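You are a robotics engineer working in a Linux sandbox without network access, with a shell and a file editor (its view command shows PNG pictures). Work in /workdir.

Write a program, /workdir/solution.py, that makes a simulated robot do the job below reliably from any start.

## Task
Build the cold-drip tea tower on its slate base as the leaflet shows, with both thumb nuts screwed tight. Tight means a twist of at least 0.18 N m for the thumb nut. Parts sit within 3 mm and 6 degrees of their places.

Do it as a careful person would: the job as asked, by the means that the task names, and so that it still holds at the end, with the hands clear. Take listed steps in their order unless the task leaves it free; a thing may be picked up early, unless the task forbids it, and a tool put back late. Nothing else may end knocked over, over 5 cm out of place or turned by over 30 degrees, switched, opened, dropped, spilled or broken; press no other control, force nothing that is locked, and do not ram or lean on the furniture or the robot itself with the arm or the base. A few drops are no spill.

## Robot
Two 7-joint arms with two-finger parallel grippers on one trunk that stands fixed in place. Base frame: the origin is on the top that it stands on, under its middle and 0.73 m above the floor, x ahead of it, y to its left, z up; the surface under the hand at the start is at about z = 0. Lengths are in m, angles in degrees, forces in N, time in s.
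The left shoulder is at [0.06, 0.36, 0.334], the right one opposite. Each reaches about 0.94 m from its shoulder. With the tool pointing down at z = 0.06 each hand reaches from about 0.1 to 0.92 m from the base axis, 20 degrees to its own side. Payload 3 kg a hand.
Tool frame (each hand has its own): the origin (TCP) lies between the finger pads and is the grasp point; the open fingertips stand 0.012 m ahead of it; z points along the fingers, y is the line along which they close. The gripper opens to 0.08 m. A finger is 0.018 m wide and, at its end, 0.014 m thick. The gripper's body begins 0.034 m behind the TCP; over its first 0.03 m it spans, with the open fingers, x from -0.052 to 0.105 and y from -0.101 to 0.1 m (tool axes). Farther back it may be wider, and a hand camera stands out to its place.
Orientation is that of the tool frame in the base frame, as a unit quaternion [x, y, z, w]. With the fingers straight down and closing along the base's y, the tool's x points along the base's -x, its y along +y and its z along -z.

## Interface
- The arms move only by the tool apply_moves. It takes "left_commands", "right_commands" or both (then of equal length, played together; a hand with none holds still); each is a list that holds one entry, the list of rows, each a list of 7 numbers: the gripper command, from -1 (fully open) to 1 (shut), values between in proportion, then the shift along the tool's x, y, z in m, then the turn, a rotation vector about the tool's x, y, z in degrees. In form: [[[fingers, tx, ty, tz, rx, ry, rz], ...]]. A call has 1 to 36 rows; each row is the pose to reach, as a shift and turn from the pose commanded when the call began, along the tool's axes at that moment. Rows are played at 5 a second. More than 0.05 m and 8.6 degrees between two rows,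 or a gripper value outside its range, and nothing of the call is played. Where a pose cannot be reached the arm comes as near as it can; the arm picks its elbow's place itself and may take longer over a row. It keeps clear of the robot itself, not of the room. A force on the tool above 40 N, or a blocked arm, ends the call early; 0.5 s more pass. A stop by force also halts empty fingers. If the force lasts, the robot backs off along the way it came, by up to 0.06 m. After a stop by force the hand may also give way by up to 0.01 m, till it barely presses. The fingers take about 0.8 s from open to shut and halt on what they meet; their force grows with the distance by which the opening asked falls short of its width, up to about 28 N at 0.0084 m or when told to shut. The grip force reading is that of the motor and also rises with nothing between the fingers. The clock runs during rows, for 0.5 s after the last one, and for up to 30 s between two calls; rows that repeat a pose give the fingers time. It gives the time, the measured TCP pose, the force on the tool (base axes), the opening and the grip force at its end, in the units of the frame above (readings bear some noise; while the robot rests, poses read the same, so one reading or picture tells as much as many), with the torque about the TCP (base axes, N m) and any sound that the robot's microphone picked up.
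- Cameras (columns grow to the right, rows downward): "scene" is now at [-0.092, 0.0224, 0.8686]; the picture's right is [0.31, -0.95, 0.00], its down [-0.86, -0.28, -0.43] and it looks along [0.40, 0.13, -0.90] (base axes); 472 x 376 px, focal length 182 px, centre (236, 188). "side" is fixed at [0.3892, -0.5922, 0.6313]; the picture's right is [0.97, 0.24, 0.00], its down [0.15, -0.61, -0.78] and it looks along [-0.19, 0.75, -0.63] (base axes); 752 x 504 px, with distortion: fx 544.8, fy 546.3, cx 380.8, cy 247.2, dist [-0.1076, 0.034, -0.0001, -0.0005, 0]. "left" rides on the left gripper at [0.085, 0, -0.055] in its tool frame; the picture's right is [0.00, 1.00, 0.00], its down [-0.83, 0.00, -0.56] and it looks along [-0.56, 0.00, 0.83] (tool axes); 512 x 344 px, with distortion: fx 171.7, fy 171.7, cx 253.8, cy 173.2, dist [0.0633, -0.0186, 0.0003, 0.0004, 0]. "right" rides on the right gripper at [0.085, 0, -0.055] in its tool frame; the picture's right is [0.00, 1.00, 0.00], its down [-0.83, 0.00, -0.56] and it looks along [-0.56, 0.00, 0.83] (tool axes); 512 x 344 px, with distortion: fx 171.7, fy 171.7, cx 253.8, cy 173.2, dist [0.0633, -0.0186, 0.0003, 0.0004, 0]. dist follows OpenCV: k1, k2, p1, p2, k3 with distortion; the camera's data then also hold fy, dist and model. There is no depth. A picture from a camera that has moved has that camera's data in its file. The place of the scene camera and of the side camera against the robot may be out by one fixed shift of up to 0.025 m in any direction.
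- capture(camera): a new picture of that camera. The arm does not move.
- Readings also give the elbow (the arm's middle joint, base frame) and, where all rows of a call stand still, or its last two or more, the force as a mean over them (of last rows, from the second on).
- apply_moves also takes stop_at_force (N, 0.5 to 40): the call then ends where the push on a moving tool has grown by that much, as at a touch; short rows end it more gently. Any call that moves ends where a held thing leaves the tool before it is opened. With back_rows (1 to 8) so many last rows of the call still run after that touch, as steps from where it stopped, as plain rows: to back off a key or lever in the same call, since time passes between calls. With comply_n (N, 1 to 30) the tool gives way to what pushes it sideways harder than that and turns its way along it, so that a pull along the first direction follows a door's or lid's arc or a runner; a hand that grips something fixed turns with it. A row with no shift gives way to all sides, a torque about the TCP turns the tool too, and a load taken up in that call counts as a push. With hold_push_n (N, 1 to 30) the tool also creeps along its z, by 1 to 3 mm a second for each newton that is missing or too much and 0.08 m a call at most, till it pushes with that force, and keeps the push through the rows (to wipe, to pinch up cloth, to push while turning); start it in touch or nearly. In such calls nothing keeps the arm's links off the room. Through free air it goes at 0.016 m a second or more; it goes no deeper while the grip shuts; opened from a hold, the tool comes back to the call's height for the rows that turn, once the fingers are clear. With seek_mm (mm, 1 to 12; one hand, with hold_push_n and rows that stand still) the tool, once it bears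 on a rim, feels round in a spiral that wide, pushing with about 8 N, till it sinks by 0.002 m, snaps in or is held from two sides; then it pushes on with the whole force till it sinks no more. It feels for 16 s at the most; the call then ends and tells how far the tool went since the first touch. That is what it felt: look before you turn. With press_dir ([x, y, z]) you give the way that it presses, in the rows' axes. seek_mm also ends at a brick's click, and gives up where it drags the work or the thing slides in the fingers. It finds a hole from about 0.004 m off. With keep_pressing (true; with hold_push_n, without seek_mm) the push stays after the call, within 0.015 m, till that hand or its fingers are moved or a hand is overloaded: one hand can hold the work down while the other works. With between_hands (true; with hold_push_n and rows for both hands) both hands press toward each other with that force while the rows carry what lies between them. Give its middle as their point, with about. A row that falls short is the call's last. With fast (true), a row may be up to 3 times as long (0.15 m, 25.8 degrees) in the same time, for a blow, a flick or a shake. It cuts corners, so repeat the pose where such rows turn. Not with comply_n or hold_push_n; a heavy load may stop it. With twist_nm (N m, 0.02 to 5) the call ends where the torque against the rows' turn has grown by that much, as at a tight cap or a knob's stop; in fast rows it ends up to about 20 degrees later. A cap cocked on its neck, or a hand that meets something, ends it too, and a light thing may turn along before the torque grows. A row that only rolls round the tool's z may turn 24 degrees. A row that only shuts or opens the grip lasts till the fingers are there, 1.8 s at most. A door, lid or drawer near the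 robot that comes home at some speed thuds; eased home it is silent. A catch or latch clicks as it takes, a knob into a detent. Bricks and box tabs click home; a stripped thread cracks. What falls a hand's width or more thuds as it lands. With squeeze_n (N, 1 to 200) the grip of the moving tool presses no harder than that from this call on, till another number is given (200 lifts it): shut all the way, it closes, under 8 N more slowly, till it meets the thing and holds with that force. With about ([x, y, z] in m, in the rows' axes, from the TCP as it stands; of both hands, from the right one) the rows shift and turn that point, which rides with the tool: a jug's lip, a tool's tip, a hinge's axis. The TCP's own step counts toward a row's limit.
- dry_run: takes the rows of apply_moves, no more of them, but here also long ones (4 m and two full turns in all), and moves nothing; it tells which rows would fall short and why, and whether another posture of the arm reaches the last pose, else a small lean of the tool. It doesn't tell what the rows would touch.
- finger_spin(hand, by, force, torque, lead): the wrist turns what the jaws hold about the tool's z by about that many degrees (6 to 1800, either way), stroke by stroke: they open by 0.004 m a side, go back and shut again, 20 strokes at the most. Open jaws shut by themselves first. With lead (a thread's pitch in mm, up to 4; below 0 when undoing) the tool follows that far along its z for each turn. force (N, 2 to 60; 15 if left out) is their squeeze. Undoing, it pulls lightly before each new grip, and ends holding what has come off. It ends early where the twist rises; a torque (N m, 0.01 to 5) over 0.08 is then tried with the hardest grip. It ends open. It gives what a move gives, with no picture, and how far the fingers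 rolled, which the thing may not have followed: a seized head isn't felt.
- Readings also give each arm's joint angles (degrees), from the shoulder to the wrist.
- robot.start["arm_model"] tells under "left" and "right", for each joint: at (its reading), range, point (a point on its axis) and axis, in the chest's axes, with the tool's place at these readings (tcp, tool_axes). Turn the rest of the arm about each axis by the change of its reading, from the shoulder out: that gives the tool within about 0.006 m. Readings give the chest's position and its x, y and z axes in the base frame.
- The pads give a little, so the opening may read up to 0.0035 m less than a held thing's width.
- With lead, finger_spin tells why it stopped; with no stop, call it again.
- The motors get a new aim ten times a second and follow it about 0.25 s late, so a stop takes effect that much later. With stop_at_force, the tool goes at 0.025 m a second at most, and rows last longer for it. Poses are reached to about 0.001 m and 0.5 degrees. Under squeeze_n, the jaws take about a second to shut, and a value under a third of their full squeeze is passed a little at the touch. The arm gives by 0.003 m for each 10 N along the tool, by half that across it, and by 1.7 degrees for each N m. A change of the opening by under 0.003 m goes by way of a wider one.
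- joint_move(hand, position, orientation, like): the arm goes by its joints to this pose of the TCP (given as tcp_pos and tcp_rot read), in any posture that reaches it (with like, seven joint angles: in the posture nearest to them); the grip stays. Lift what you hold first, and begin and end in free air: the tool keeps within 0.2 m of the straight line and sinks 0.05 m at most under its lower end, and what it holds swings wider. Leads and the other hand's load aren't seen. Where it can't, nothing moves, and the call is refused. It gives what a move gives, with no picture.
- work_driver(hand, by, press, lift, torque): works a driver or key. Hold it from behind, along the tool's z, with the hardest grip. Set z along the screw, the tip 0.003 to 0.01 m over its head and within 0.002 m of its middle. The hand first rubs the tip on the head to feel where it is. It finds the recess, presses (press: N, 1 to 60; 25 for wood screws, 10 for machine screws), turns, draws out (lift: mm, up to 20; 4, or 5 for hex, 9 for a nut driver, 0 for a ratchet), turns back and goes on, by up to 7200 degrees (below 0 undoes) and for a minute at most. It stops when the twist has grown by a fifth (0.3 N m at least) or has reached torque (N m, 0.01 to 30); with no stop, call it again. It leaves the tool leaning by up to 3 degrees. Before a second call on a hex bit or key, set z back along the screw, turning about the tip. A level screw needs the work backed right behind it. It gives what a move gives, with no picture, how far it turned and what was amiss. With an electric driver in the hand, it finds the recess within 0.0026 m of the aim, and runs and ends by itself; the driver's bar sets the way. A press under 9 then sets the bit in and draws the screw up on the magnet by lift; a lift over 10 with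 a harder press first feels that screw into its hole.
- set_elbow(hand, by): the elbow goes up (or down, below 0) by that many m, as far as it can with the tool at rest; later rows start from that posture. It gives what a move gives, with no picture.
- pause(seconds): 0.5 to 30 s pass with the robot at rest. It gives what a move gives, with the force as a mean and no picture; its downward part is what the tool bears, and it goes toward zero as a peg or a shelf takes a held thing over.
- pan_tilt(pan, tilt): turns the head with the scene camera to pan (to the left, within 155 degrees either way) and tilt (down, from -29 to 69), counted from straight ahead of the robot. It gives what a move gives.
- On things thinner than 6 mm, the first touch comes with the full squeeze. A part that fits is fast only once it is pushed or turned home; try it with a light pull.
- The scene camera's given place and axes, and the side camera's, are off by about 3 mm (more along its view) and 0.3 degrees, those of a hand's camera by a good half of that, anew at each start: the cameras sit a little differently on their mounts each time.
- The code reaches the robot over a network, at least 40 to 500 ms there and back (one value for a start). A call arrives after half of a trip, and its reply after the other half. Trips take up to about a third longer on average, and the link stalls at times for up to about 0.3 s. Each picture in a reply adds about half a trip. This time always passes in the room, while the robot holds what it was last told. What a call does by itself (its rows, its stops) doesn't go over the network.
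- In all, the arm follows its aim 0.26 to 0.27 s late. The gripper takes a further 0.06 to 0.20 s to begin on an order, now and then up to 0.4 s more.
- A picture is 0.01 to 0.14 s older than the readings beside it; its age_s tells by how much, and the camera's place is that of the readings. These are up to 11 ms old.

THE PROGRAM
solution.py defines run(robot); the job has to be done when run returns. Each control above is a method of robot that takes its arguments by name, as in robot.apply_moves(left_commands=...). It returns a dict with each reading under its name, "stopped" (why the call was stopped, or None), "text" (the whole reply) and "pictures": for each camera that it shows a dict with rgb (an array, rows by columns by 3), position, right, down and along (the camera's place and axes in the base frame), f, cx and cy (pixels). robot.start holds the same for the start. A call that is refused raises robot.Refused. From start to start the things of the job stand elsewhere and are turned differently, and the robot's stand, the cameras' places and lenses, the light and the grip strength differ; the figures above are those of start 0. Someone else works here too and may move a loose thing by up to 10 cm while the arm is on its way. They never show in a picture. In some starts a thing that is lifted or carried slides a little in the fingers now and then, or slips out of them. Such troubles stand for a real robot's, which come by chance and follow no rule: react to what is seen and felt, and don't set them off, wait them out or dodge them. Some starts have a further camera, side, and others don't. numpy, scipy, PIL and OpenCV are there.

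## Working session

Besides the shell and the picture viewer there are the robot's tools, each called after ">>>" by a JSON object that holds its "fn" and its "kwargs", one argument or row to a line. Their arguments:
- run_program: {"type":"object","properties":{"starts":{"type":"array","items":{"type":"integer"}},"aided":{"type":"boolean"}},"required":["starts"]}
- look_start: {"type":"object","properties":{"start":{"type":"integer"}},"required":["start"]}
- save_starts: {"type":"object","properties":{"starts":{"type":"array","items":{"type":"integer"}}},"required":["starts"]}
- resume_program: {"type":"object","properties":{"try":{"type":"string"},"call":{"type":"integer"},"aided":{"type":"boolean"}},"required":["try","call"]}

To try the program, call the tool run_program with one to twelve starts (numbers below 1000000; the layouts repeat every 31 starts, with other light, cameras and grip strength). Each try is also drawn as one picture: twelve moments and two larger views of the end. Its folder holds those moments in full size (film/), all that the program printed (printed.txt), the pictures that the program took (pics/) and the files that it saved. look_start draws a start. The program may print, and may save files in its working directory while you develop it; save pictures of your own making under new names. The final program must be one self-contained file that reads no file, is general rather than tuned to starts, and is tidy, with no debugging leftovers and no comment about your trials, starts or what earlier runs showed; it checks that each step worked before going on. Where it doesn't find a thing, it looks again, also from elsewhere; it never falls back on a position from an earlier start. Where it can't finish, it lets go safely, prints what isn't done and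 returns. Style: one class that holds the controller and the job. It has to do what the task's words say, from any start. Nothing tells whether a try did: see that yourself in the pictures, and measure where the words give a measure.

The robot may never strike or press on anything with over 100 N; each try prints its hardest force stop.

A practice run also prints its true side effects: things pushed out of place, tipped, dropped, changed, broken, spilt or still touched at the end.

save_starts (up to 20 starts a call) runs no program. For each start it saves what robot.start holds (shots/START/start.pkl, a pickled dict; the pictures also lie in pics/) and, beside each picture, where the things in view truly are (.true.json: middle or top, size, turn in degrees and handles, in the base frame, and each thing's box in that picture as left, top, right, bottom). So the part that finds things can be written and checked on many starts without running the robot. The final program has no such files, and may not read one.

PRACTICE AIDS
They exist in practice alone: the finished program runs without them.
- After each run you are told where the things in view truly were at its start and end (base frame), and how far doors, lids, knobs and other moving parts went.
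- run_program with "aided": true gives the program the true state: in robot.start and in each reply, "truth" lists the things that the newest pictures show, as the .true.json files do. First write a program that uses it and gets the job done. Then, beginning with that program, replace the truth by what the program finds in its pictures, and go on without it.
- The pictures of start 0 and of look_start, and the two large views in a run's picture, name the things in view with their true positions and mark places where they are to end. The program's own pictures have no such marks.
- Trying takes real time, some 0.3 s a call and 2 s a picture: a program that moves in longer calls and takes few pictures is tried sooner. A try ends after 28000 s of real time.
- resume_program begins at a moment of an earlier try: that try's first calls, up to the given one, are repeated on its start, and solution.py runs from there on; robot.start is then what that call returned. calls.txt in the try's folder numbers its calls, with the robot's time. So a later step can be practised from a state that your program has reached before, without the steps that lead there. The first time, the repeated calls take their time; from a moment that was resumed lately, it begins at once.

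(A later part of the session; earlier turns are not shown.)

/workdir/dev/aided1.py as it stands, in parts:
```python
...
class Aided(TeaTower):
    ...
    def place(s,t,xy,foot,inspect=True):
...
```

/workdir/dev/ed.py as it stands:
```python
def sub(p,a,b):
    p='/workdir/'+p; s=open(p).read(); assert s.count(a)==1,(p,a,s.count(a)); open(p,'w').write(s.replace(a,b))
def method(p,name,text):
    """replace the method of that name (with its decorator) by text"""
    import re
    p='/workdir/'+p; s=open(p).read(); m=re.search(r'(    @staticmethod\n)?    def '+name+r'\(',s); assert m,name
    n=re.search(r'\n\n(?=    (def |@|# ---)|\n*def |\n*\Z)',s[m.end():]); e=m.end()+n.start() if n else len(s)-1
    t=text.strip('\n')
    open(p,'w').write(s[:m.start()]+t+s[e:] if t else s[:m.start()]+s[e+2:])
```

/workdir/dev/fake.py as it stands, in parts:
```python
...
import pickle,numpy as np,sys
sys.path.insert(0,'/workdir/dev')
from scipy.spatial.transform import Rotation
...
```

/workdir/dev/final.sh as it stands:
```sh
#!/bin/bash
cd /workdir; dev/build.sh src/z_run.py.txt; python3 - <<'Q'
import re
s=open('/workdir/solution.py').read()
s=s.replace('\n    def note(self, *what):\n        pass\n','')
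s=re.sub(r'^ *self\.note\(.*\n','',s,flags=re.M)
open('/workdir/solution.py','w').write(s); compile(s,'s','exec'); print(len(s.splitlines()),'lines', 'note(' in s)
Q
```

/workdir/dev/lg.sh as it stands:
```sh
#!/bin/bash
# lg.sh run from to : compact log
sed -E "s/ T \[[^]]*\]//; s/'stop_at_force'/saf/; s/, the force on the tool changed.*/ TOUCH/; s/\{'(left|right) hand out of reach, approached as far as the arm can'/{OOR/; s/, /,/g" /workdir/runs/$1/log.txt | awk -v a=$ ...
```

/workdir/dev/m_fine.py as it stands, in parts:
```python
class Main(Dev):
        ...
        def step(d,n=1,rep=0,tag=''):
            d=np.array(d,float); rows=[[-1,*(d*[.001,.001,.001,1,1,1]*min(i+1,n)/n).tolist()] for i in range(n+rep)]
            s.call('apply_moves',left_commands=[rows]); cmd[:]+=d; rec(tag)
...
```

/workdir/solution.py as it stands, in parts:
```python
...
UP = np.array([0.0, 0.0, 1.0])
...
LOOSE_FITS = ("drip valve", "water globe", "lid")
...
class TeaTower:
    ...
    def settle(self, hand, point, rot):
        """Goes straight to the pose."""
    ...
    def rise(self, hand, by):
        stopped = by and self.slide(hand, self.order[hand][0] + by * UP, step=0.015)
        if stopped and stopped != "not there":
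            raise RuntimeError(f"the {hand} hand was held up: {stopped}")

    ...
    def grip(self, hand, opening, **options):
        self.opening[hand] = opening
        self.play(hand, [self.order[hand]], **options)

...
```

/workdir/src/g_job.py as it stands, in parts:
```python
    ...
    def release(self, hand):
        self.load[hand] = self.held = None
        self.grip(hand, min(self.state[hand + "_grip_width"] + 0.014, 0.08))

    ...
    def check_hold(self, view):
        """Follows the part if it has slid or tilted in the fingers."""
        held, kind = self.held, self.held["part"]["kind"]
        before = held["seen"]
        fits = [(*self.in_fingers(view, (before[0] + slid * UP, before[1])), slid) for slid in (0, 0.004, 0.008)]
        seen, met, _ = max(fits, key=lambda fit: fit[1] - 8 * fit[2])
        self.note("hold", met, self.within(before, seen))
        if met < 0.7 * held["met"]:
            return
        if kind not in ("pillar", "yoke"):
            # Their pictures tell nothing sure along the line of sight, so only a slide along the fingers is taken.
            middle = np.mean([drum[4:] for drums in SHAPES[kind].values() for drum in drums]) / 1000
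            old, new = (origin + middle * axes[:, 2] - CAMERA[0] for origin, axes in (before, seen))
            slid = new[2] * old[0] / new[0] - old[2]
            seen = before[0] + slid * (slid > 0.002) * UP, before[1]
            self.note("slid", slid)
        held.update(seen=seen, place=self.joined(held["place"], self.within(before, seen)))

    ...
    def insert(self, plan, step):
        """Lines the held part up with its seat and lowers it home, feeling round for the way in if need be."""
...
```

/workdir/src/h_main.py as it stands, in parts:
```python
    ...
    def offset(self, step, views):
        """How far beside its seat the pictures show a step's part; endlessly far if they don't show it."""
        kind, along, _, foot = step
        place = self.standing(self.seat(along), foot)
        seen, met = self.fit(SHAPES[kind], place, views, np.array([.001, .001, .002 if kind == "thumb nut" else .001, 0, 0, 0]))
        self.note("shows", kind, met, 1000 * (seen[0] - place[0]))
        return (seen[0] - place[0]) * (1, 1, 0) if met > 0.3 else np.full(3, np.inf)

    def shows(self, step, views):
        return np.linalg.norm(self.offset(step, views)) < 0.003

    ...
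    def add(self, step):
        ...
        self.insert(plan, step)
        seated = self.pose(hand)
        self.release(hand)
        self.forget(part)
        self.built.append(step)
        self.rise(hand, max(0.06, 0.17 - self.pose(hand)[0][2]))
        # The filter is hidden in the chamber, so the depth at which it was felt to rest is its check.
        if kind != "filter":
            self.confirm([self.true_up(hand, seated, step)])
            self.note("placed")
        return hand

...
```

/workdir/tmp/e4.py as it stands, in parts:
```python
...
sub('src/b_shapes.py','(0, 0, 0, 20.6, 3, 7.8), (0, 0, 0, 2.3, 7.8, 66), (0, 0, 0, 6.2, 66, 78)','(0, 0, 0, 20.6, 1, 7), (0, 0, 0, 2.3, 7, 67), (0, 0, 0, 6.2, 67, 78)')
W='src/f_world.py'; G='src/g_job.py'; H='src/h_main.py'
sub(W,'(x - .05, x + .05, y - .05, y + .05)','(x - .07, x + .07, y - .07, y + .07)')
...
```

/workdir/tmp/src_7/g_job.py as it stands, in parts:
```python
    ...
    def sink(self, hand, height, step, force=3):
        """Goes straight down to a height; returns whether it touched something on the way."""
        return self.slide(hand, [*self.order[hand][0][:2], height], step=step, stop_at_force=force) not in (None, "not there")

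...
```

```bash
cd /workdir && W=130 dev/lg.sh 055_start99 92 111 | grep -v -E "BASEMET|SLID|LEG"; W=130 dev/lg.sh 055_start99 112 222 | grep HOLD | awk 'NR%3==0'; grep -h -B1 -A0 "PLACED lid" runs/0[34]*/log.txt | grep SHOWS | awk '{printf "%s/%s ", $5, $NF}'; echo; for k in "leaf chamber" filter "drip valve" "water globe" lid carafe; do echo -n "$k: "; cat runs/0[34]*/log.txt | awk -v k="$k" '/MARK/{if(on&&n>1)printf "%d ",n; on=index($0,"(\047" k); n=0} /LOWERED/{n++} END{print ""}'; done
```

```text
  92 1168.9 BASE [0.3413,-0.0338,94.1647] err [-0.7,0.2] 0.2 z [0.0,0.139] tilt 0
  92 1168.9 HOLD lid met 0.46 change [-0.1,0.1,-1.6] [0.0,2.7,-0.0] err [0.5,-0.6,-0.3] tilt 1
  93 1169.9     l 1r  p [341.9,-32.5,316.9] [-25.6,-24.9] F [0.0,-0.9,-1.2] w 0.0165 33.1 q [52,-18,3,148,-22,31,48]  
  94 1170.7     l 1r  p [341.0,-33.4,304.6] [-25.6,-25.0] F [0.3,0.5,-0.4] w 0.0165 33.6 q [52,-17,4,148,-24,29,49]  
  95 1170.7 BASE [0.3412,-0.0337,94.3214] err [-0.8,0.3] 0.3 z [0.0,0.139] tilt 0
  95 1170.7 HOLD lid met 0.57 change [0.5,0.2,-2.4] [0.0,3.1,-0.0] err [0.8,-0.4,-0.4] tilt 1
  96 1171.7     l 1r  p [341.1,-31.7,306.1] [-25.7,-24.9] F [0.9,-0.5,-0.1] w 0.0165 32.8 q [52,-17,4,149,-23,29,48]  
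  97 1173.7     l 10r {saf: 4} p [341.2,-31.9,296.4] [-25.6,-24.9] F [-0.1,0.0,1.5] w 0.0165 33.1 q [51,-16,4,149,-24,27,50] stopp
  98 1174.8     l 6r {saf: 4} p [341.2,-31.9,296.0] [-25.6,-24.9] F [-0.7,-0.5,-1.1] w 0.0165 33.0 q [51,-16,4,149,-24,27,50] stop
  98 1174.8 LOWERED 0.0041 [0. 0. 0.]
  99 1175.6     l 1r  p [340.3,-31.6,307.0] [-25.7,-24.9] F [-0.2,-0.5,-0.6] w 0.0165 33.4 q [52,-18,4,149,-23,29,48]  
 100 1176.4     l 1r  p [340.3,-32.5,306.7] [-25.5,-25.4] F [0.3,0.5,-0.4] w 0.0165 33.2 q [51,-18,4,149,-24,29,49]  
 101 1176.4 BASE [0.3409,-0.0337,94.3767] err [-1.1,0.3] 0.4 z [0.0,0.139] tilt 0
 101 1176.4 HOLD lid met 0.53 change [-1.1,0.3,0.3] [0.0,3.0,0.0] err [2.3,-1.0,-2.7] tilt 2
 102 1177.4     l 1r  p [341.3,-32.7,305.7] [-25.5,-25.4] F [-0.9,-0.3,-0.8] w 0.0165 33.4 q [51,-17,4,149,-24,29,49]  
 103 1179.5     l 11r {saf: 4} p [340.9,-32.4,295.9] [-25.7,-25.4] F [-0.3,0.0,0.6] w 0.0165 33.8 q [51,-16,5,149,-25,27,50] stopp
 104 1180.7     l 5r {saf: 4} p [340.9,-32.4,295.6] [-25.7,-25.4] F [-0.5,-0.5,0.8] w 0.0165 33.0 q [50,-16,5,149,-25,27,50] stopp
 104 1180.7 LOWERED 0.0037 [ 0.9914 -0.4767  0.    ]
 105 1180.7 HOLD lid met 0.43 change [-1.7,0.2,0.7] [0.0,1.0,-0.0] err [2.9,-0.9,-2.8] tilt 4
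 106 1181.6     l 1r  p [340.8,-32.1,307.2] [-25.7,-25.4] F [-1.1,0.2,-0.9] w 0.0165 32.9 q [51,-18,5,149,-24,29,49]  
 107 1182.4     l 1r  p [340.8,-32.1,306.9] [-25.7,-25.4] F [-1.0,-0.2,0.6] w 0.0165 33.2 q [51,-18,5,149,-24,29,49]  
 108 1182.4 BASE [0.3413,-0.0336,94.3041] err [-0.7,0.4] 0.3 z [0.0,0.139] tilt 0
 108 1182.4 HOLD lid met 0.45 change [-0.7,0.2,1.4] [0.0,2.1,-0.0] err [2.8,-1.6,-2.5] tilt 4
 109 1183.4     l 1r  p [343.4,-31.2,306.1] [-25.7,-25.4] F [-0.1,-0.7,0.0] w 0.0165 33.2 q [51,-17,4,149,-24,28,49]  
 110 1185.6     l 11r {saf: 4} p [343.3,-31.2,296.1] [-25.7,-25.4] F [0.2,-0.1,1.4] w 0.0165 33.0 q [50,-16,5,149,-25,27,50] stopp
 111 1186.7     l 6r {saf: 4} p [343.4,-31.2,296.0] [-25.6,-25.3] F [-0.7,-0.1,1.5] w 0.0163 32.9 q [50,-16,5,149,-25,27,50] stopp
 111 1186.7 LOWERED 0.0041 [2.096 0.357 0.   ]
 126 1199.7 HOLD lid met 0.43 change [-0.6,0.2,1.2] [0.0,2.0,-0.0] err [2.4,-1.6,-2.4] tilt 4
 145 1218.4 HOLD lid met 0.42 change [-1.8,0.3,2.2] [0.0,1.4,0.0] err [2.3,-1.0,-3.3] tilt 4
 163 1236.0 HOLD lid met 0.43 change [-1.9,0.1,2.2] [0.0,1.8,0.0] err [2.8,-1.6,-3.3] tilt 5
 181 1253.8 HOLD lid met 0.38 change [0.6,0.1,0.4] [0.0,1.6,0.0] err [2.7,-1.8,-2.5] tilt 4
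 199 1271.6 HOLD lid met 0.42 change [2.4,0.0,-0.2] [0.0,1.5,-0.0] err [2.3,-1.6,-2.6] tilt 4
 217 1289.5 HOLD lid met 0.40 change [-2.5,0.3,2.2] [0.0,2.8,0.0] err [3.0,-2.4,-3.1] tilt 6
0.8/-0.2658] 
leaf chamber: 3 3 8 3 9 12 6 3 2 2 5 4 8 5 2 3 2 
filter: 
drip valve: 21 21 21 21 21 
water globe: 2 
lid: 21 2 
carafe: 
```

```bash
cd /workdir && python3 - <<'E'
import glob,re
for f in sorted(glob.glob('runs/0[345][0-9]_*/log.txt')):
    L=open(f).read().splitlines(); n=0
    for i,l in enumerate(L):
        if ' PLAN ' in l: lean=l.split('lean')[1].split()[0]
        if 'SLID' in l and float(l.split()[-1])>.002:
            nx=[x for x in L[i:i+14] if 'HOLD' in x]; lo=[x.split()[3] for x in L[i:i+24] if 'LOWERED' in x]
            print(f.split('/')[1],'lean',lean,re.sub(r'change.*err','err',L[i-1].split('HOLD')[1]),'slid',l.split()[-1],'then',nx and nx[0].split('err')[-1],lo[:1])
        if 'did not go in' in l: print(f.split('/')[1],l[12:])
E
cat runs/0[345]*/log.txt | grep "HOLD" | grep err | sed -E 's/.*HOLD (.*) met ([0-9.]+).*err \[([^,]*), ([^,]*), ([^]]*)\].*/\1|\2|\5/' | awk -F'|' '$3>2{print}' | sort | uniq -c | sort -k2 | awk '{$1=""; printf "%s;", $0}' | cut -c1-900
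```

```text
030_start38 lean 0  carafe met 0.77 err [-0.1, -1.1, -0.1] tilt 0 slid 0.0023 then [] ['-0.0023']
030_start38 SETBACK the lid did not go in
030_start53 SETBACK the pillar did not go in
030_start53 SETBACK the drip valve did not go in
030_start53 SETBACK the drip valve did not go in
030_start53 SETBACK the drip valve did not go in
030_start53 SETBACK the drip valve did not go in
030_start53 SETBACK the drip valve did not go in
030_start57 lean -15  thumb nut met 0.80 err [0.2, -0.2, 2.4] tilt 0 slid 0.0031 then  [-0.8, -1.1, -1.0] tilt 0 ['0.006']
030_start57 lean 0  filter met 0.85 err [0.2, -0.1, -0.1] tilt 0 slid 0.0021 then  [0.1, 0.1, -2.0] tilt 0 ['-0.0022']
030_start59 lean 0  carafe met 0.91 err [-0.4, 0.2, 7.2] tilt 0 slid 0.0064 then  [-0.0, 0.9, 0.3] tilt 0 ['0.0006']
030_start59 SETBACK the pillar did not go in
030_start61 lean -15  carafe met 0.79 err [-1.4, 0.2, 3.9] tilt 0 slid 0.0061 then  [-0.0, 0.7, -1.3] tilt 0 ['-0.002']
036_start63 lean -15  thumb nut met 0.71 err [-0.5, 0.8, -0.5] tilt 0 slid 0.0024 then  [-0.9, 1.4, -2.2] tilt 0 ['0.0058']
036_start63 lean -15  filter met 0.76 err [-0.7, -0.5, -0.1] tilt 0 slid 0.0022 then [] ['-0.0022']
036_start89 lean 0  carafe met 0.81 err [-0.2, -0.8, 6.7] tilt 0 slid 0.0073 then  [0.6, 0.4, -0.6] tilt 0 ['-0.0006']
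036_start92 lean -15  carafe met 0.88 err [-1.2, -0.1, 0.4] tilt 0 slid 0.0022 then [] []
040_start106 lean 0  water globe met 0.90 err [0.0, -0.8, 3.8] tilt 0 slid 0.0044 then  [0.1, -0.0, -0.8] tilt 0 ['-0.0006']
040_start114 SETBACK the thumb nut did not go in
040_start117 SETBACK the yoke did not go in
040_start120 SETBACK the yoke did not go in
040_start121 lean 15  leaf chamber met 0.57 err [1.3, -1.7, -0.4] tilt 0 slid 0.0027 then  [1.0, -0.7, -2.8] tilt 0 ['0.0167']
040_start123 SETBACK the yoke did not go in
040_start123 lean 0  filter met 0.74 err [1.0, 0.6, -0.2] tilt 1 slid 0.0021 then [] ['-0.0025']
040_start123 lean 0  water globe met 0.93 err [0.5, 0.5, 4.3] tilt 0 slid 0.0046 then  [-0.2, 1.1, -0.2] tilt 0 ['-0.0004']
040_start93 SETBACK the yoke did not go in
040_start99 lean -25  lid met 0.48 err [-0.4, 0.3, -0.4] tilt 3 slid 0.0024 then  [0.5, -0.7, -2.6] tilt 3 ['-0.0015']
043_start93 SETBACK the yoke did not go in
043_start93 SETBACK the yoke did not go in
043_start93 SETBACK the yoke did not go in
044_start93 SETBACK the yoke did not go in
055_start99 lean -25  lid met 0.57 err [0.8, -0.4, -0.4] tilt 1 slid 0.0027 then  [2.3, -1.0, -2.7] tilt 2 ['0.0041']
 carafe|0.79|3.9; carafe|0.81|6.7; carafe|0.91|7.2; pillar|0.50|4.2; pillar|0.62|2.1; pillar|0.63|2.1; pillar|0.85|5.5; pillar|0.86|4.0; pillar|0.89|4.4; pillar|0.91|3.9; pillar|0.91|4.4; pillar|0.91|4.5; pillar|0.91|4.9; pillar|0.95|2.8; thumb nut|0.80|2.4; water globe|0.90|3.8; water globe|0.93|4.3; yoke|0.29|5.8; yoke|0.51|5.4; yoke|0.64|6.7; yoke|0.69|6.4; yoke|0.82|3.1; yoke|0.83|5.6; yoke|0.85|4.8; yoke|0.87|9.4; yoke|0.88|4.1;
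```

```bash
cd /workdir && cat > tmp/e.py <<'E'
import sys; sys.path.insert(0,'/workdir/dev')
from ed import *
sub('src/g_job.py','slid * (slid > 0.002)','slid * (slid > 0.003)')
sub('src/h_main.py','"""How far beside its seat the pictures','"""How far off its seat the pictures')
sub('src/h_main.py','return (seen[0] - place[0]) * (1, 1, 0) if met','return seen[0] - place[0] if met')
sub('src/h_main.py','np.linalg.norm(self.offset(step, views)) < 0.003','np.linalg.norm(self.offset(step, views)[:2]) < 0.003')
method('src/h_main.py','true_up','''
    def true_up(self, hand, point, rot, step):
        """Centres a part that was let go at a pose if it sits at the very side of its seat; returns a picture of it."""
        view = self.view(hand)
        for limit in (0.0013, 0.0018) if step[0] in LOOSE_FITS else ():
            offset = self.offset(step, [view])
            if not limit < np.linalg.norm(offset) < 0.005:
                break
            self.settle(hand, point + 0.001 * UP, rot)
            self.grip(hand, 0)
            self.settle(hand, point + 0.003 * UP, rot)
            point = point - offset * (1, 1, 0)
            self.settle(hand, point + 0.003 * UP, rot)
            self.sink(hand, point[2] - 0.004, 0.002)
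            self.release(hand)
            self.rise(hand, 0.06)
            view = self.view(hand)
        return view
''')
sub('src/h_main.py','self.true_up(hand, seated, step)','self.true_up(hand, *seated, step)')
E
python3 tmp/e.py; dev/final.sh; cp solution.py tmp/final_3.py
```

```text
1655 lines False
```

>>> {"fn": "run_program", "kwargs": {
  "starts": [1036,1037,1038,1044,1045,1047,1049,1050,1051,1053,1054,1061]
}}

```text
start 1036: the program ran to its end; ended at 1296 s after 496 calls; force stops 0; side effects: none; picture: runs/056_start1036/film.png
truly, at the start (base frame, m): slate base middle [0.29, 0.198, 0.07], turned -84.0 degrees; carafe middle [0.365, 0.375, 0.04], turned -61.0 degrees; pillar middle [0.096, 0.167, 0.045], turned 81.0 degrees; pillar middle [0.493, 0.143, 0.045], turned 130.0 degrees; yoke middle [0.484, 0.388, 0.007], turned -93.0 degrees; leaf chamber middle [0.19, 0.561, 0.034], turned 34.0 degrees; filter middle [0.458, 0.206, 0.039], turned -156.0 degrees; drip valve middle [0.325, 0.009, 0.02], turned 35.0 degrees; water globe middle [0.463, -0.131, 0.037], turned -23.0 degrees; globe lid middle [0.245, -0.144, 0.014], turned 39.0 degrees; thumb nut middle [0.229, 0.462, 0.011], turned -33.0 degrees; thumb nut middle [0.191, -0.048, 0.011], turned 43.0 degrees; leaflet middle [0.644, 0.187, 0.133], turned -91.0 degrees
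truly, at the end (base frame, m): slate base middle [0.289, 0.197, 0.07], turned -86.0 degrees; carafe middle [0.289, 0.197, 0.06], turned -57.0 degrees; pillar middle [0.284, 0.267, 0.065], turned -154.0 degrees; pillar middle [0.293, 0.127, 0.065], turned -101.0 degrees; yoke middle [0.288, 0.196, 0.117], turned 94.0 degrees; leaf chamber middle [0.288, 0.196, 0.138], turned -73.0 degrees; filter middle [0.288, 0.197, 0.148], turned -142.0 degrees; drip valve middle [0.288, 0.197, 0.184], turned 29.0 degrees; water globe middle [0.288, 0.197, 0.231], turned 11.0 degrees; globe lid middle [0.287, 0.196, 0.274], turned 73.0 degrees; thumb nut middle [0.284, 0.267, 0.134], turned -130.0 degrees; thumb nut middle [0.293, 0.127, 0.134], turned 153.0 degrees
The tower is built and both thumb nuts are tight.

start 1037: the program ran to its end; ended at 1142 s after 470 calls; force stops 0; side effects: none; picture: runs/056_start1037/film.png
truly, at the start (base frame, m): slate base middle [0.25, 0.099, 0.07], turned 160.0 degrees; carafe middle [0.179, 0.469, 0.04], turned -25.0 degrees; pillar middle [0.283, 0.245, 0.045], turned -87.0 degrees; pillar middle [0.137, -0.099, 0.045], turned -52.0 degrees; yoke middle [0.449, 0.264, 0.007], turned -82.0 degrees; leaf chamber middle [0.337, 0.317, 0.034], turned 64.0 degrees; filter middle [0.257, -0.184, 0.039], turned -111.0 degrees; drip valve middle [0.586, -0.163, 0.02], turned -33.0 degrees; water globe middle [0.414, -0.068, 0.037], turned -103.0 degrees; globe lid middle [0.432, -0.166, 0.014], turned -28.0 degrees; thumb nut middle [0.339, 0.227, 0.011], turned 44.0 degrees; thumb nut middle [0.359, -0.272, 0.011], turned -18.0 degrees; leaflet middle [0.643, 0.107, 0.133], turned -91.0 degrees
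truly, at the end (base frame, m): slate base middle [0.249, 0.098, 0.07], turned 158.0 degrees; carafe middle [0.25, 0.098, 0.06], turned -17.0 degrees; pillar middle [0.314, 0.071, 0.065], turned -164.0 degrees; pillar middle [0.184, 0.124, 0.065], turned 2.0 degrees; yoke middle [0.249, 0.098, 0.117], turned 157.0 degrees; leaf chamber middle [0.249, 0.098, 0.138], turned 1.0 degrees; filter middle [0.249, 0.098, 0.148], turned -94.0 degrees; drip valve middle [0.249, 0.098, 0.184], turned -56.0 degrees; water globe middle [0.248, 0.098, 0.231], turned -76.0 degrees; globe lid middle [0.249, 0.098, 0.274], turned 9.0 degrees; thumb nut middle [0.314, 0.071, 0.134], turned -160.0 degrees; thumb nut middle [0.185, 0.125, 0.134], turned 21.0 degrees
The tower is built and both thumb nuts are tight.

start 1038: the program ran to its end; ended at 1399 s after 496 calls; force stops 0; side effects: none; picture: runs/056_start1038/film.png
truly, at the start (base frame, m): slate base middle [0.323, 0.154, 0.07], turned 93.0 degrees; carafe middle [0.4, 0.333, 0.04], turned 11.0 degrees; pillar middle [0.433, 0.167, 0.045], turned 126.0 degrees; pillar middle [0.373, -0.225, 0.045], turned -30.0 degrees; yoke middle [0.34, 0.576, 0.007], turned -30.0 degrees; leaf chamber middle [0.133, 0.524, 0.034], turned -135.0 degrees; filter middle [0.217, 0.302, 0.039], turned -113.0 degrees; drip valve middle [0.452, -0.072, 0.02], turned 173.0 degrees; water globe middle [0.273, -0.176, 0.037], turned 78.0 degrees; globe lid middle [0.505, -0.167, 0.014], turned 4.0 degrees; thumb nut middle [0.261, 0.401, 0.011], turned 31.0 degrees; thumb nut middle [0.164, 0.106, 0.011], turned 174.0 degrees; leaflet middle [0.608, 0.268, 0.133], turned -85.0 degrees
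truly, at the end (base frame, m): slate base middle [0.323, 0.155, 0.07], turned 92.0 degrees; carafe middle [0.323, 0.154, 0.06], turned -27.0 degrees; pillar middle [0.325, 0.085, 0.065], turned 77.0 degrees; pillar middle [0.321, 0.225, 0.065], turned 47.0 degrees; yoke middle [0.323, 0.154, 0.117], turned -88.0 degrees; leaf chamber middle [0.323, 0.154, 0.138], turned -2.0 degrees; filter middle [0.324, 0.154, 0.148], turned 129.0 degrees; drip valve middle [0.324, 0.155, 0.184], turned 165.0 degrees; water globe middle [0.324, 0.154, 0.231], turned 110.0 degrees; globe lid middle [0.323, 0.154, 0.274], turned 46.0 degrees; thumb nut middle [0.32, 0.225, 0.134], turned -170.0 degrees; thumb nut middle [0.326, 0.085, 0.134], turned 139.0 degrees
The tower is built and both thumb nuts are tight.

start 1044: the program ran to its end; ended at 1227 s after 506 calls; force stops 0; side effects: none; picture: runs/056_start1044/film.png
truly, at the start (base frame, m): slate base middle [0.237, -0.038, 0.07], turned -4.0 degrees; carafe middle [0.346, 0.32, 0.04], turned 3.0 degrees; pillar middle [0.331, 0.189, 0.045], turned 34.0 degrees; pillar middle [0.498, -0.355, 0.045], turned 30.0 degrees; yoke middle [0.461, 0.171, 0.007], turned -99.0 degrees; leaf chamber middle [0.185, 0.106, 0.034], turned 78.0 degrees; filter middle [0.417, -0.292, 0.039], turned 90.0 degrees; drip valve middle [0.174, -0.276, 0.02], turned -161.0 degrees; water globe middle [0.168, -0.182, 0.037], turned -102.0 degrees; globe lid middle [0.47, -0.022, 0.014], turned 171.0 degrees; thumb nut middle [0.264, 0.325, 0.011], turned -161.0 degrees; thumb nut middle [0.421, -0.162, 0.011], turned -151.0 degrees; leaflet middle [0.633, 0.0, 0.133], turned -89.0 degrees
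truly, at the end (base frame, m): slate base middle [0.236, -0.036, 0.07], turned -6.0 degrees; carafe middle [0.235, -0.037, 0.06], turned 147.0 degrees; pillar middle [0.167, -0.029, 0.065], turned 62.0 degrees; pillar middle [0.306, -0.044, 0.065], turned 24.0 degrees; yoke middle [0.237, -0.036, 0.117], turned 174.0 degrees; leaf chamber middle [0.236, -0.036, 0.138], turned -139.0 degrees; filter middle [0.236, -0.036, 0.148], turned 83.0 degrees; drip valve middle [0.237, -0.036, 0.184], turned 173.0 degrees; water globe middle [0.236, -0.036, 0.231], turned -18.0 degrees; globe lid middle [0.236, -0.035, 0.274], turned 115.0 degrees; thumb nut middle [0.306, -0.044, 0.134], turned -96.0 degrees; thumb nut middle [0.167, -0.028, 0.134], turned 23.0 degrees
The tower is built and both thumb nuts are tight.

start 1045: the program ran to its end; ended at 1963 s after 779 calls; force stops 0; side effects: none; picture: runs/056_start1045/film.png
truly, at the start (base frame, m): slate base middle [0.215, 0.12, 0.07], turned -139.0 degrees; carafe middle [0.222, 0.483, 0.04], turned 154.0 degrees; pillar middle [0.322, 0.333, 0.045], turned 120.0 degrees; pillar middle [0.421, -0.162, 0.045], turned -150.0 degrees; yoke middle [0.429, 0.278, 0.007], turned -77.0 degrees; leaf chamber middle [0.2, 0.34, 0.034], turned -89.0 degrees; filter middle [0.192, -0.214, 0.039], turned -165.0 degrees; drip valve middle [0.453, 0.042, 0.02], turned 88.0 degrees; water globe middle [0.341, -0.146, 0.037], turned 112.0 degrees; globe lid middle [0.363, -0.283, 0.014], turned 140.0 degrees; thumb nut middle [0.138, 0.492, 0.011], turned 151.0 degrees; thumb nut middle [0.52, -0.115, 0.011], turned -51.0 degrees; leaflet middle [0.616, 0.148, 0.133], turned -89.0 degrees
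truly, at the end (base frame, m): slate base middle [0.213, 0.116, 0.07], turned -142.0 degrees; carafe middle [0.213, 0.117, 0.06], turned 170.0 degrees; pillar middle [0.269, 0.16, 0.065], turned 83.0 degrees; pillar middle [0.158, 0.073, 0.065], turned -97.0 degrees; yoke middle [0.213, 0.116, 0.117], turned -142.0 degrees; leaf chamber middle [0.213, 0.117, 0.138], turned -59.0 degrees; filter middle [0.213, 0.117, 0.148], turned 128.0 degrees; drip valve middle [0.213, 0.117, 0.184], turned 118.0 degrees; water globe middle [0.213, 0.118, 0.231], turned 179.0 degrees; globe lid middle [0.213, 0.117, 0.274], turned 170.0 degrees; thumb nut middle [0.268, 0.16, 0.134], turned 132.0 degrees; thumb nut middle [0.158, 0.073, 0.134], turned -76.0 degrees
Setback: the pillar slipped out of the fingers
Setback: the pillar is not where it seemed to be
Setback: the yoke slipped out of the fingers
Setback: the thumb nut slipped out of the fingers
Setback: the drip valve slipped out of the fingers
The tower is built and both thumb nuts are tight.

start 1047: the program ran to its end; ended at 1418 s after 591 calls; force stops 0; side effects: none; picture: runs/056_start1047/film.png
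truly, at the start (base frame, m): slate base middle [0.258, 0.079, 0.07], turned -9.0 degrees; carafe middle [0.246, 0.215, 0.04], turned 76.0 degrees; pillar middle [0.49, 0.217, 0.045], turned -15.0 degrees; pillar middle [0.406, 0.14, 0.045], turned 12.0 degrees; yoke middle [0.383, 0.379, 0.007], turned 149.0 degrees; leaf chamber middle [0.063, 0.201, 0.034], turned 127.0 degrees; filter middle [0.449, -0.168, 0.039], turned -145.0 degrees; drip valve middle [0.256, -0.17, 0.02], turned -145.0 degrees; water globe middle [0.402, -0.054, 0.037], turned 6.0 degrees; globe lid middle [0.483, 0.152, 0.014], turned -13.0 degrees; thumb nut middle [0.177, 0.394, 0.011], turned 94.0 degrees; thumb nut middle [0.303, -0.038, 0.011], turned 114.0 degrees; leaflet middle [0.648, 0.064, 0.133], turned -89.0 degrees
truly, at the end (base frame, m): slate base middle [0.254, 0.079, 0.07], turned -9.0 degrees; carafe middle [0.255, 0.08, 0.06], turned 27.0 degrees; pillar middle [0.184, 0.09, 0.065], turned -54.0 degrees; pillar middle [0.323, 0.067, 0.065], turned -84.0 degrees; yoke middle [0.253, 0.08, 0.117], turned 171.0 degrees; leaf chamber middle [0.254, 0.079, 0.138], turned 17.0 degrees; filter middle [0.254, 0.079, 0.148], turned -124.0 degrees; drip valve middle [0.254, 0.078, 0.184], turned 76.0 degrees; water globe middle [0.254, 0.079, 0.231], turned 7.0 degrees; globe lid middle [0.254, 0.08, 0.274], turned -62.0 degrees; thumb nut middle [0.185, 0.09, 0.134], turned 123.0 degrees; thumb nut middle [0.323, 0.068, 0.134], turned 179.0 degrees
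Setback: the pillar slipped out of the fingers
The tower is built and both thumb nuts are tight.

start 1049: the program ran to its end; ended at 1252 s after 487 calls; force stops 0; side effects: none; picture: runs/056_start1049/film.png
truly, at the start (base frame, m): slate base middle [0.304, 0.088, 0.07], turned -94.0 degrees; carafe middle [0.471, 0.147, 0.04], turned -64.0 degrees; pillar middle [0.176, 0.393, 0.045], turned -97.0 degrees; pillar middle [0.429, -0.185, 0.045], turned -129.0 degrees; yoke middle [0.46, 0.365, 0.007], turned -88.0 degrees; leaf chamber middle [0.355, 0.361, 0.034], turned -171.0 degrees; filter middle [0.182, 0.181, 0.039], turned 26.0 degrees; drip valve middle [0.311, -0.275, 0.02], turned -124.0 degrees; water globe middle [0.14, 0.022, 0.037], turned -30.0 degrees; globe lid middle [0.321, -0.08, 0.014], turned 178.0 degrees; thumb nut middle [0.197, 0.325, 0.011], turned 17.0 degrees; thumb nut middle [0.096, -0.22, 0.011], turned 124.0 degrees; leaflet middle [0.652, 0.084, 0.133], turned -90.0 degrees
truly, at the end (base frame, m): slate base middle [0.303, 0.088, 0.07], turned -96.0 degrees; carafe middle [0.303, 0.089, 0.06], turned -80.0 degrees; pillar middle [0.31, 0.157, 0.065], turned -171.0 degrees; pillar middle [0.296, 0.018, 0.065], turned -79.0 degrees; yoke middle [0.303, 0.089, 0.117], turned -96.0 degrees; leaf chamber middle [0.303, 0.088, 0.138], turned -175.0 degrees; filter middle [0.303, 0.088, 0.148], turned 101.0 degrees; drip valve middle [0.303, 0.088, 0.184], turned -100.0 degrees; water globe middle [0.302, 0.088, 0.231], turned -146.0 degrees; globe lid middle [0.303, 0.088, 0.274], turned 132.0 degrees; thumb nut middle [0.31, 0.157, 0.134], turned -112.0 degrees; thumb nut middle [0.296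, 0.018, 0.134], turned 13.0 degrees
The tower is built and both thumb nuts are tight.

start 1050: the program ran to its end; ended at 1464 s after 534 calls; force stops 0; side effects: none; picture: runs/056_start1050/film.png
truly, at the start (base frame, m): slate base middle [0.264, 0.238, 0.07], turned 172.0 degrees; carafe middle [0.211, 0.5, 0.04], turned -94.0 degrees; pillar middle [0.214, 0.398, 0.045], turned 5.0 degrees; pillar middle [0.466, 0.197, 0.045], turned 65.0 degrees; yoke middle [0.417, 0.438, 0.007], turned -86.0 degrees; leaf chamber middle [0.272, 0.592, 0.034], turned 179.0 degrees; filter middle [0.318, 0.036, 0.039], turned -98.0 degrees; drip valve middle [0.475, -0.053, 0.02], turned 87.0 degrees; water globe middle [0.456, 0.033, 0.037], turned 81.0 degrees; globe lid middle [0.357, -0.193, 0.014], turned -150.0 degrees; thumb nut middle [0.336, 0.429, 0.011], turned -26.0 degrees; thumb nut middle [0.228, 0.037, 0.011], turned 73.0 degrees; leaflet middle [0.64, 0.19, 0.133], turned -93.0 degrees
truly, at the end (base frame, m): slate base middle [0.262, 0.238, 0.07], turned 171.0 degrees; carafe middle [0.262, 0.239, 0.06], turned -42.0 degrees; pillar middle [0.193, 0.249, 0.065], turned 46.0 degrees; pillar middle [0.332, 0.227, 0.065], turned 16.0 degrees; yoke middle [0.263, 0.238, 0.117], turned 171.0 degrees; leaf chamber middle [0.262, 0.238, 0.138], turned 89.0 degrees; filter middle [0.261, 0.239, 0.148], turned -89.0 degrees; drip valve middle [0.262, 0.239, 0.184], turned -112.0 degrees; water globe middle [0.262, 0.239, 0.231], turned 112.0 degrees; globe lid middle [0.262, 0.239, 0.274], turned -99.0 degrees; thumb nut middle [0.331, 0.227, 0.134], turned -99.0 degrees; thumb nut middle [0.193, 0.249, 0.134], turned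 -175.0 degrees
The tower is built and both thumb nuts are tight.

start 1051: the program ran to its end; ended at 1240 s after 463 calls; force stops 0; side effects: none; picture: runs/056_start1051/film.png
truly, at the start (base frame, m): slate base middle [0.322, 0.175, 0.07], turned -89.0 degrees; carafe middle [0.089, 0.535, 0.04], turned 5.0 degrees; pillar middle [0.192, 0.205, 0.045], turned 147.0 degrees; pillar middle [0.372, 0.348, 0.045], turned -179.0 degrees; yoke middle [0.474, 0.428, 0.007], turned -84.0 degrees; leaf chamber middle [0.36, 0.529, 0.034], turned -55.0 degrees; filter middle [0.129, 0.112, 0.039], turned -97.0 degrees; drip valve middle [0.462, 0.096, 0.02], turned 169.0 degrees; water globe middle [0.22, -0.004, 0.037], turned 59.0 degrees; globe lid middle [0.415, -0.045, 0.014], turned -76.0 degrees; thumb nut middle [0.437, 0.206, 0.011], turned 3.0 degrees; thumb nut middle [0.332, -0.052, 0.011], turned 14.0 degrees; leaflet middle [0.645, 0.165, 0.133], turned -89.0 degrees
truly, at the end (base frame, m): slate base middle [0.322, 0.174, 0.07], turned -90.0 degrees; carafe middle [0.322, 0.174, 0.06], turned 164.0 degrees; pillar middle [0.321, 0.104, 0.065], turned 105.0 degrees; pillar middle [0.322, 0.243, 0.065], turned 165.0 degrees; yoke middle [0.322, 0.173, 0.117], turned 90.0 degrees; leaf chamber middle [0.323, 0.174, 0.138], turned -144.0 degrees; filter middle [0.322, 0.175, 0.148], turned -119.0 degrees; drip valve middle [0.322, 0.174, 0.184], turned -161.0 degrees; water globe middle [0.322, 0.174, 0.231], turned 49.0 degrees; globe lid middle [0.322, 0.174, 0.274], turned -56.0 degrees; thumb nut middle [0.322, 0.104, 0.134], turned -135.0 degrees; thumb nut middle [0.322, 0.244, 0.134], turned -97.0 degrees
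The tower is built and both thumb nuts are tight.

start 1053: the program ran to its end; ended at 1539 s after 589 calls; force stops 0; side effects: none; picture: runs/056_start1053/film.png
truly, at the start (base frame, m): slate base middle [0.242, 0.077, 0.07], turned 6.0 degrees; carafe middle [0.284, 0.343, 0.04], turned 154.0 degrees; pillar middle [0.261, 0.185, 0.045], turned 38.0 degrees; pillar middle [0.186, -0.068, 0.045], turned 24.0 degrees; yoke middle [0.437, 0.326, 0.007], turned -75.0 degrees; leaf chamber middle [0.227, 0.471, 0.034], turned -82.0 degrees; filter middle [0.48, 0.145, 0.039], turned -142.0 degrees; drip valve middle [0.357, -0.258, 0.02], turned -5.0 degrees; water globe middle [0.458, -0.172, 0.037], turned 88.0 degrees; globe lid middle [0.46, -0.061, 0.014], turned 164.0 degrees; thumb nut middle [0.057, 0.229, 0.011], turned -169.0 degrees; thumb nut middle [0.341, -0.069, 0.011], turned 166.0 degrees; leaflet middle [0.632, 0.11, 0.133], turned -90.0 degrees
truly, at the end (base frame, m): slate base middle [0.242, 0.075, 0.07], turned 5.0 degrees; carafe middle [0.242, 0.074, 0.06], turned 69.0 degrees; pillar middle [0.312, 0.081, 0.065], turned -30.0 degrees; pillar middle [0.172, 0.068, 0.065], turned -20.0 degrees; yoke middle [0.243, 0.074, 0.117], turned -175.0 degrees; leaf chamber middle [0.243, 0.074, 0.138], turned -96.0 degrees; filter middle [0.242, 0.075, 0.148], turned -97.0 degrees; drip valve middle [0.242, 0.074, 0.184], turned 141.0 degrees; water globe middle [0.241, 0.074, 0.231], turned 134.0 degrees; globe lid middle [0.241, 0.075, 0.274], turned -130.0 degrees; thumb nut middle [0.172, 0.069, 0.134], turned -157.0 degrees; thumb nut middle [0.312, 0.082, 0.134], turned -131.0 degrees
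Setback: the right hand did not get through
Setback: the left hand did not get through
The tower is built and both thumb nuts are tight.

start 1054: the program ran to its end; ended at 1975 s after 722 calls; force stops 0; side effects: none; picture: runs/056_start1054/film.png
truly, at the start (base frame, m): slate base middle [0.312, 0.151, 0.07], turned 3.0 degrees; carafe middle [0.395, 0.427, 0.04], turned 48.0 degrees; pillar middle [0.485, 0.234, 0.045], turned -172.0 degrees; pillar middle [0.32, -0.097, 0.045], turned 85.0 degrees; yoke middle [0.406, 0.312, 0.007], turned -3.0 degrees; leaf chamber middle [0.208, 0.353, 0.034], turned 102.0 degrees; filter middle [0.097, 0.07, 0.039], turned 20.0 degrees; drip valve middle [0.319, -0.002, 0.02], turned 145.0 degrees; water globe middle [0.475, 0.122, 0.037], turned -102.0 degrees; globe lid middle [0.432, -0.155, 0.014], turned 94.0 degrees; thumb nut middle [0.155, 0.199, 0.011], turned 64.0 degrees; thumb nut middle [0.18, -0.154, 0.011], turned -154.0 degrees; leaflet middle [0.645, 0.165, 0.133], turned -92.0 degrees
truly, at the end (base frame, m): slate base middle [0.31, 0.152, 0.07], turned 3.0 degrees; carafe middle [0.31, 0.151, 0.06], turned 2.0 degrees; pillar middle [0.24, 0.148, 0.065], turned -149.0 degrees; pillar middle [0.38, 0.155, 0.065], turned 48.0 degrees; yoke middle [0.31, 0.152, 0.117], turned 3.0 degrees; leaf chamber middle [0.311, 0.151, 0.138], turned 96.0 degrees; filter middle [0.076, 0.133, 0.014], turned 19.0 degrees; drip valve middle [0.319, -0.002, 0.02], turned 145.0 degrees; water globe middle [0.475, 0.122, 0.037], turned -102.0 degrees; globe lid middle [0.432, -0.155, 0.014], turned 94.0 degrees; thumb nut middle [0.24, 0.148, 0.134], turned 139.0 degrees; thumb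 nut middle [0.38, 0.155, 0.134], turned -130.0 degrees
Setback: the filter slipped out of the fingers
Setback: the filter seems to lie out of reach
Setback: the filter seems to lie out of reach
Setback: the filter seems to lie out of reach
Setback: the filter seems to lie out of reach
Setback: the filter seems to lie out of reach
Setback: the filter seems to lie out of reach
Setback: the filter seems to lie out of reach
Setback: the filter seems to lie out of reach
Setback: the filter seems to lie out of reach
Not done: fit the filter, fit the drip valve, fit the water globe, fit the lid

start 1061: the program ran to its end; ended at 1370 s after 484 calls; force stops 0; side effects: none; picture: runs/056_start1061/film.png
truly, at the start (base frame, m): slate base middle [0.325, -0.02, 0.07], turned -90.0 degrees; carafe middle [0.17, -0.063, 0.04], turned 81.0 degrees; pillar middle [0.111, 0.167, 0.045], turned -163.0 degrees; pillar middle [0.324, -0.372, 0.045], turned 36.0 degrees; yoke middle [0.402, 0.163, 0.007], turned -16.0 degrees; leaf chamber middle [0.189, 0.381, 0.034], turned -71.0 degrees; filter middle [0.217, -0.154, 0.039], turned -65.0 degrees; drip valve middle [0.466, -0.212, 0.02], turned -27.0 degrees; water globe middle [0.448, 0.014, 0.037], turned -71.0 degrees; globe lid middle [0.105, -0.235, 0.014], turned -83.0 degrees; thumb nut middle [0.239, 0.136, 0.011], turned 71.0 degrees; thumb nut middle [0.24, -0.217, 0.011], turned 177.0 degrees; leaflet middle [0.631, -0.064, 0.133], turned -87.0 degrees
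truly, at the end (base frame, m): slate base middle [0.324, -0.02, 0.07], turned -92.0 degrees; carafe middle [0.323, -0.02, 0.06], turned 99.0 degrees; pillar middle [0.325, 0.05, 0.065], turned -167.0 degrees; pillar middle [0.321, -0.09, 0.065], turned -77.0 degrees; yoke middle [0.324, -0.021, 0.117], turned -92.0 degrees; leaf chamber middle [0.323, -0.02, 0.138], turned -142.0 degrees; filter middle [0.325, -0.021, 0.148], turned -100.0 degrees; drip valve middle [0.323, -0.02, 0.184], turned 1.0 degrees; water globe middle [0.323, -0.021, 0.231], turned 28.0 degrees; globe lid middle [0.323, -0.02, 0.274], turned 25.0 degrees; thumb nut middle [0.326, 0.05, 0.134], turned 24.0 degrees; thumb nut middle [0.321, -0.09, 0.134], turned 127.0 degrees
The tower is built and both thumb nuts are tight.
```

```bash
cd /workdir && cmp solution.py tmp/final_3.py && echo same && wc -l solution.py && ls runs | tail -15 && cat runs/056_start1054/printed.txt | tail -40
```

```text
same
1655 solution.py
053_start1035
054_start99
055_start99
056_start1036
056_start1037
056_start1038
056_start1044
056_start1045
056_start1047
056_start1049
056_start1050
056_start1051
056_start1053
056_start1054
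056_start1061
Setback: the filter slipped out of the fingers
Setback: the filter seems to lie out of reach
Setback: the filter seems to lie out of reach
Setback: the filter seems to lie out of reach
Setback: the filter seems to lie out of reach
Setback: the filter seems to lie out of reach
Setback: the filter seems to lie out of reach
Setback: the filter seems to lie out of reach
Setback: the filter seems to lie out of reach
Setback: the filter seems to lie out of reach
Not done: fit the filter, fit the drip valve, fit the water globe, fit the lid
```

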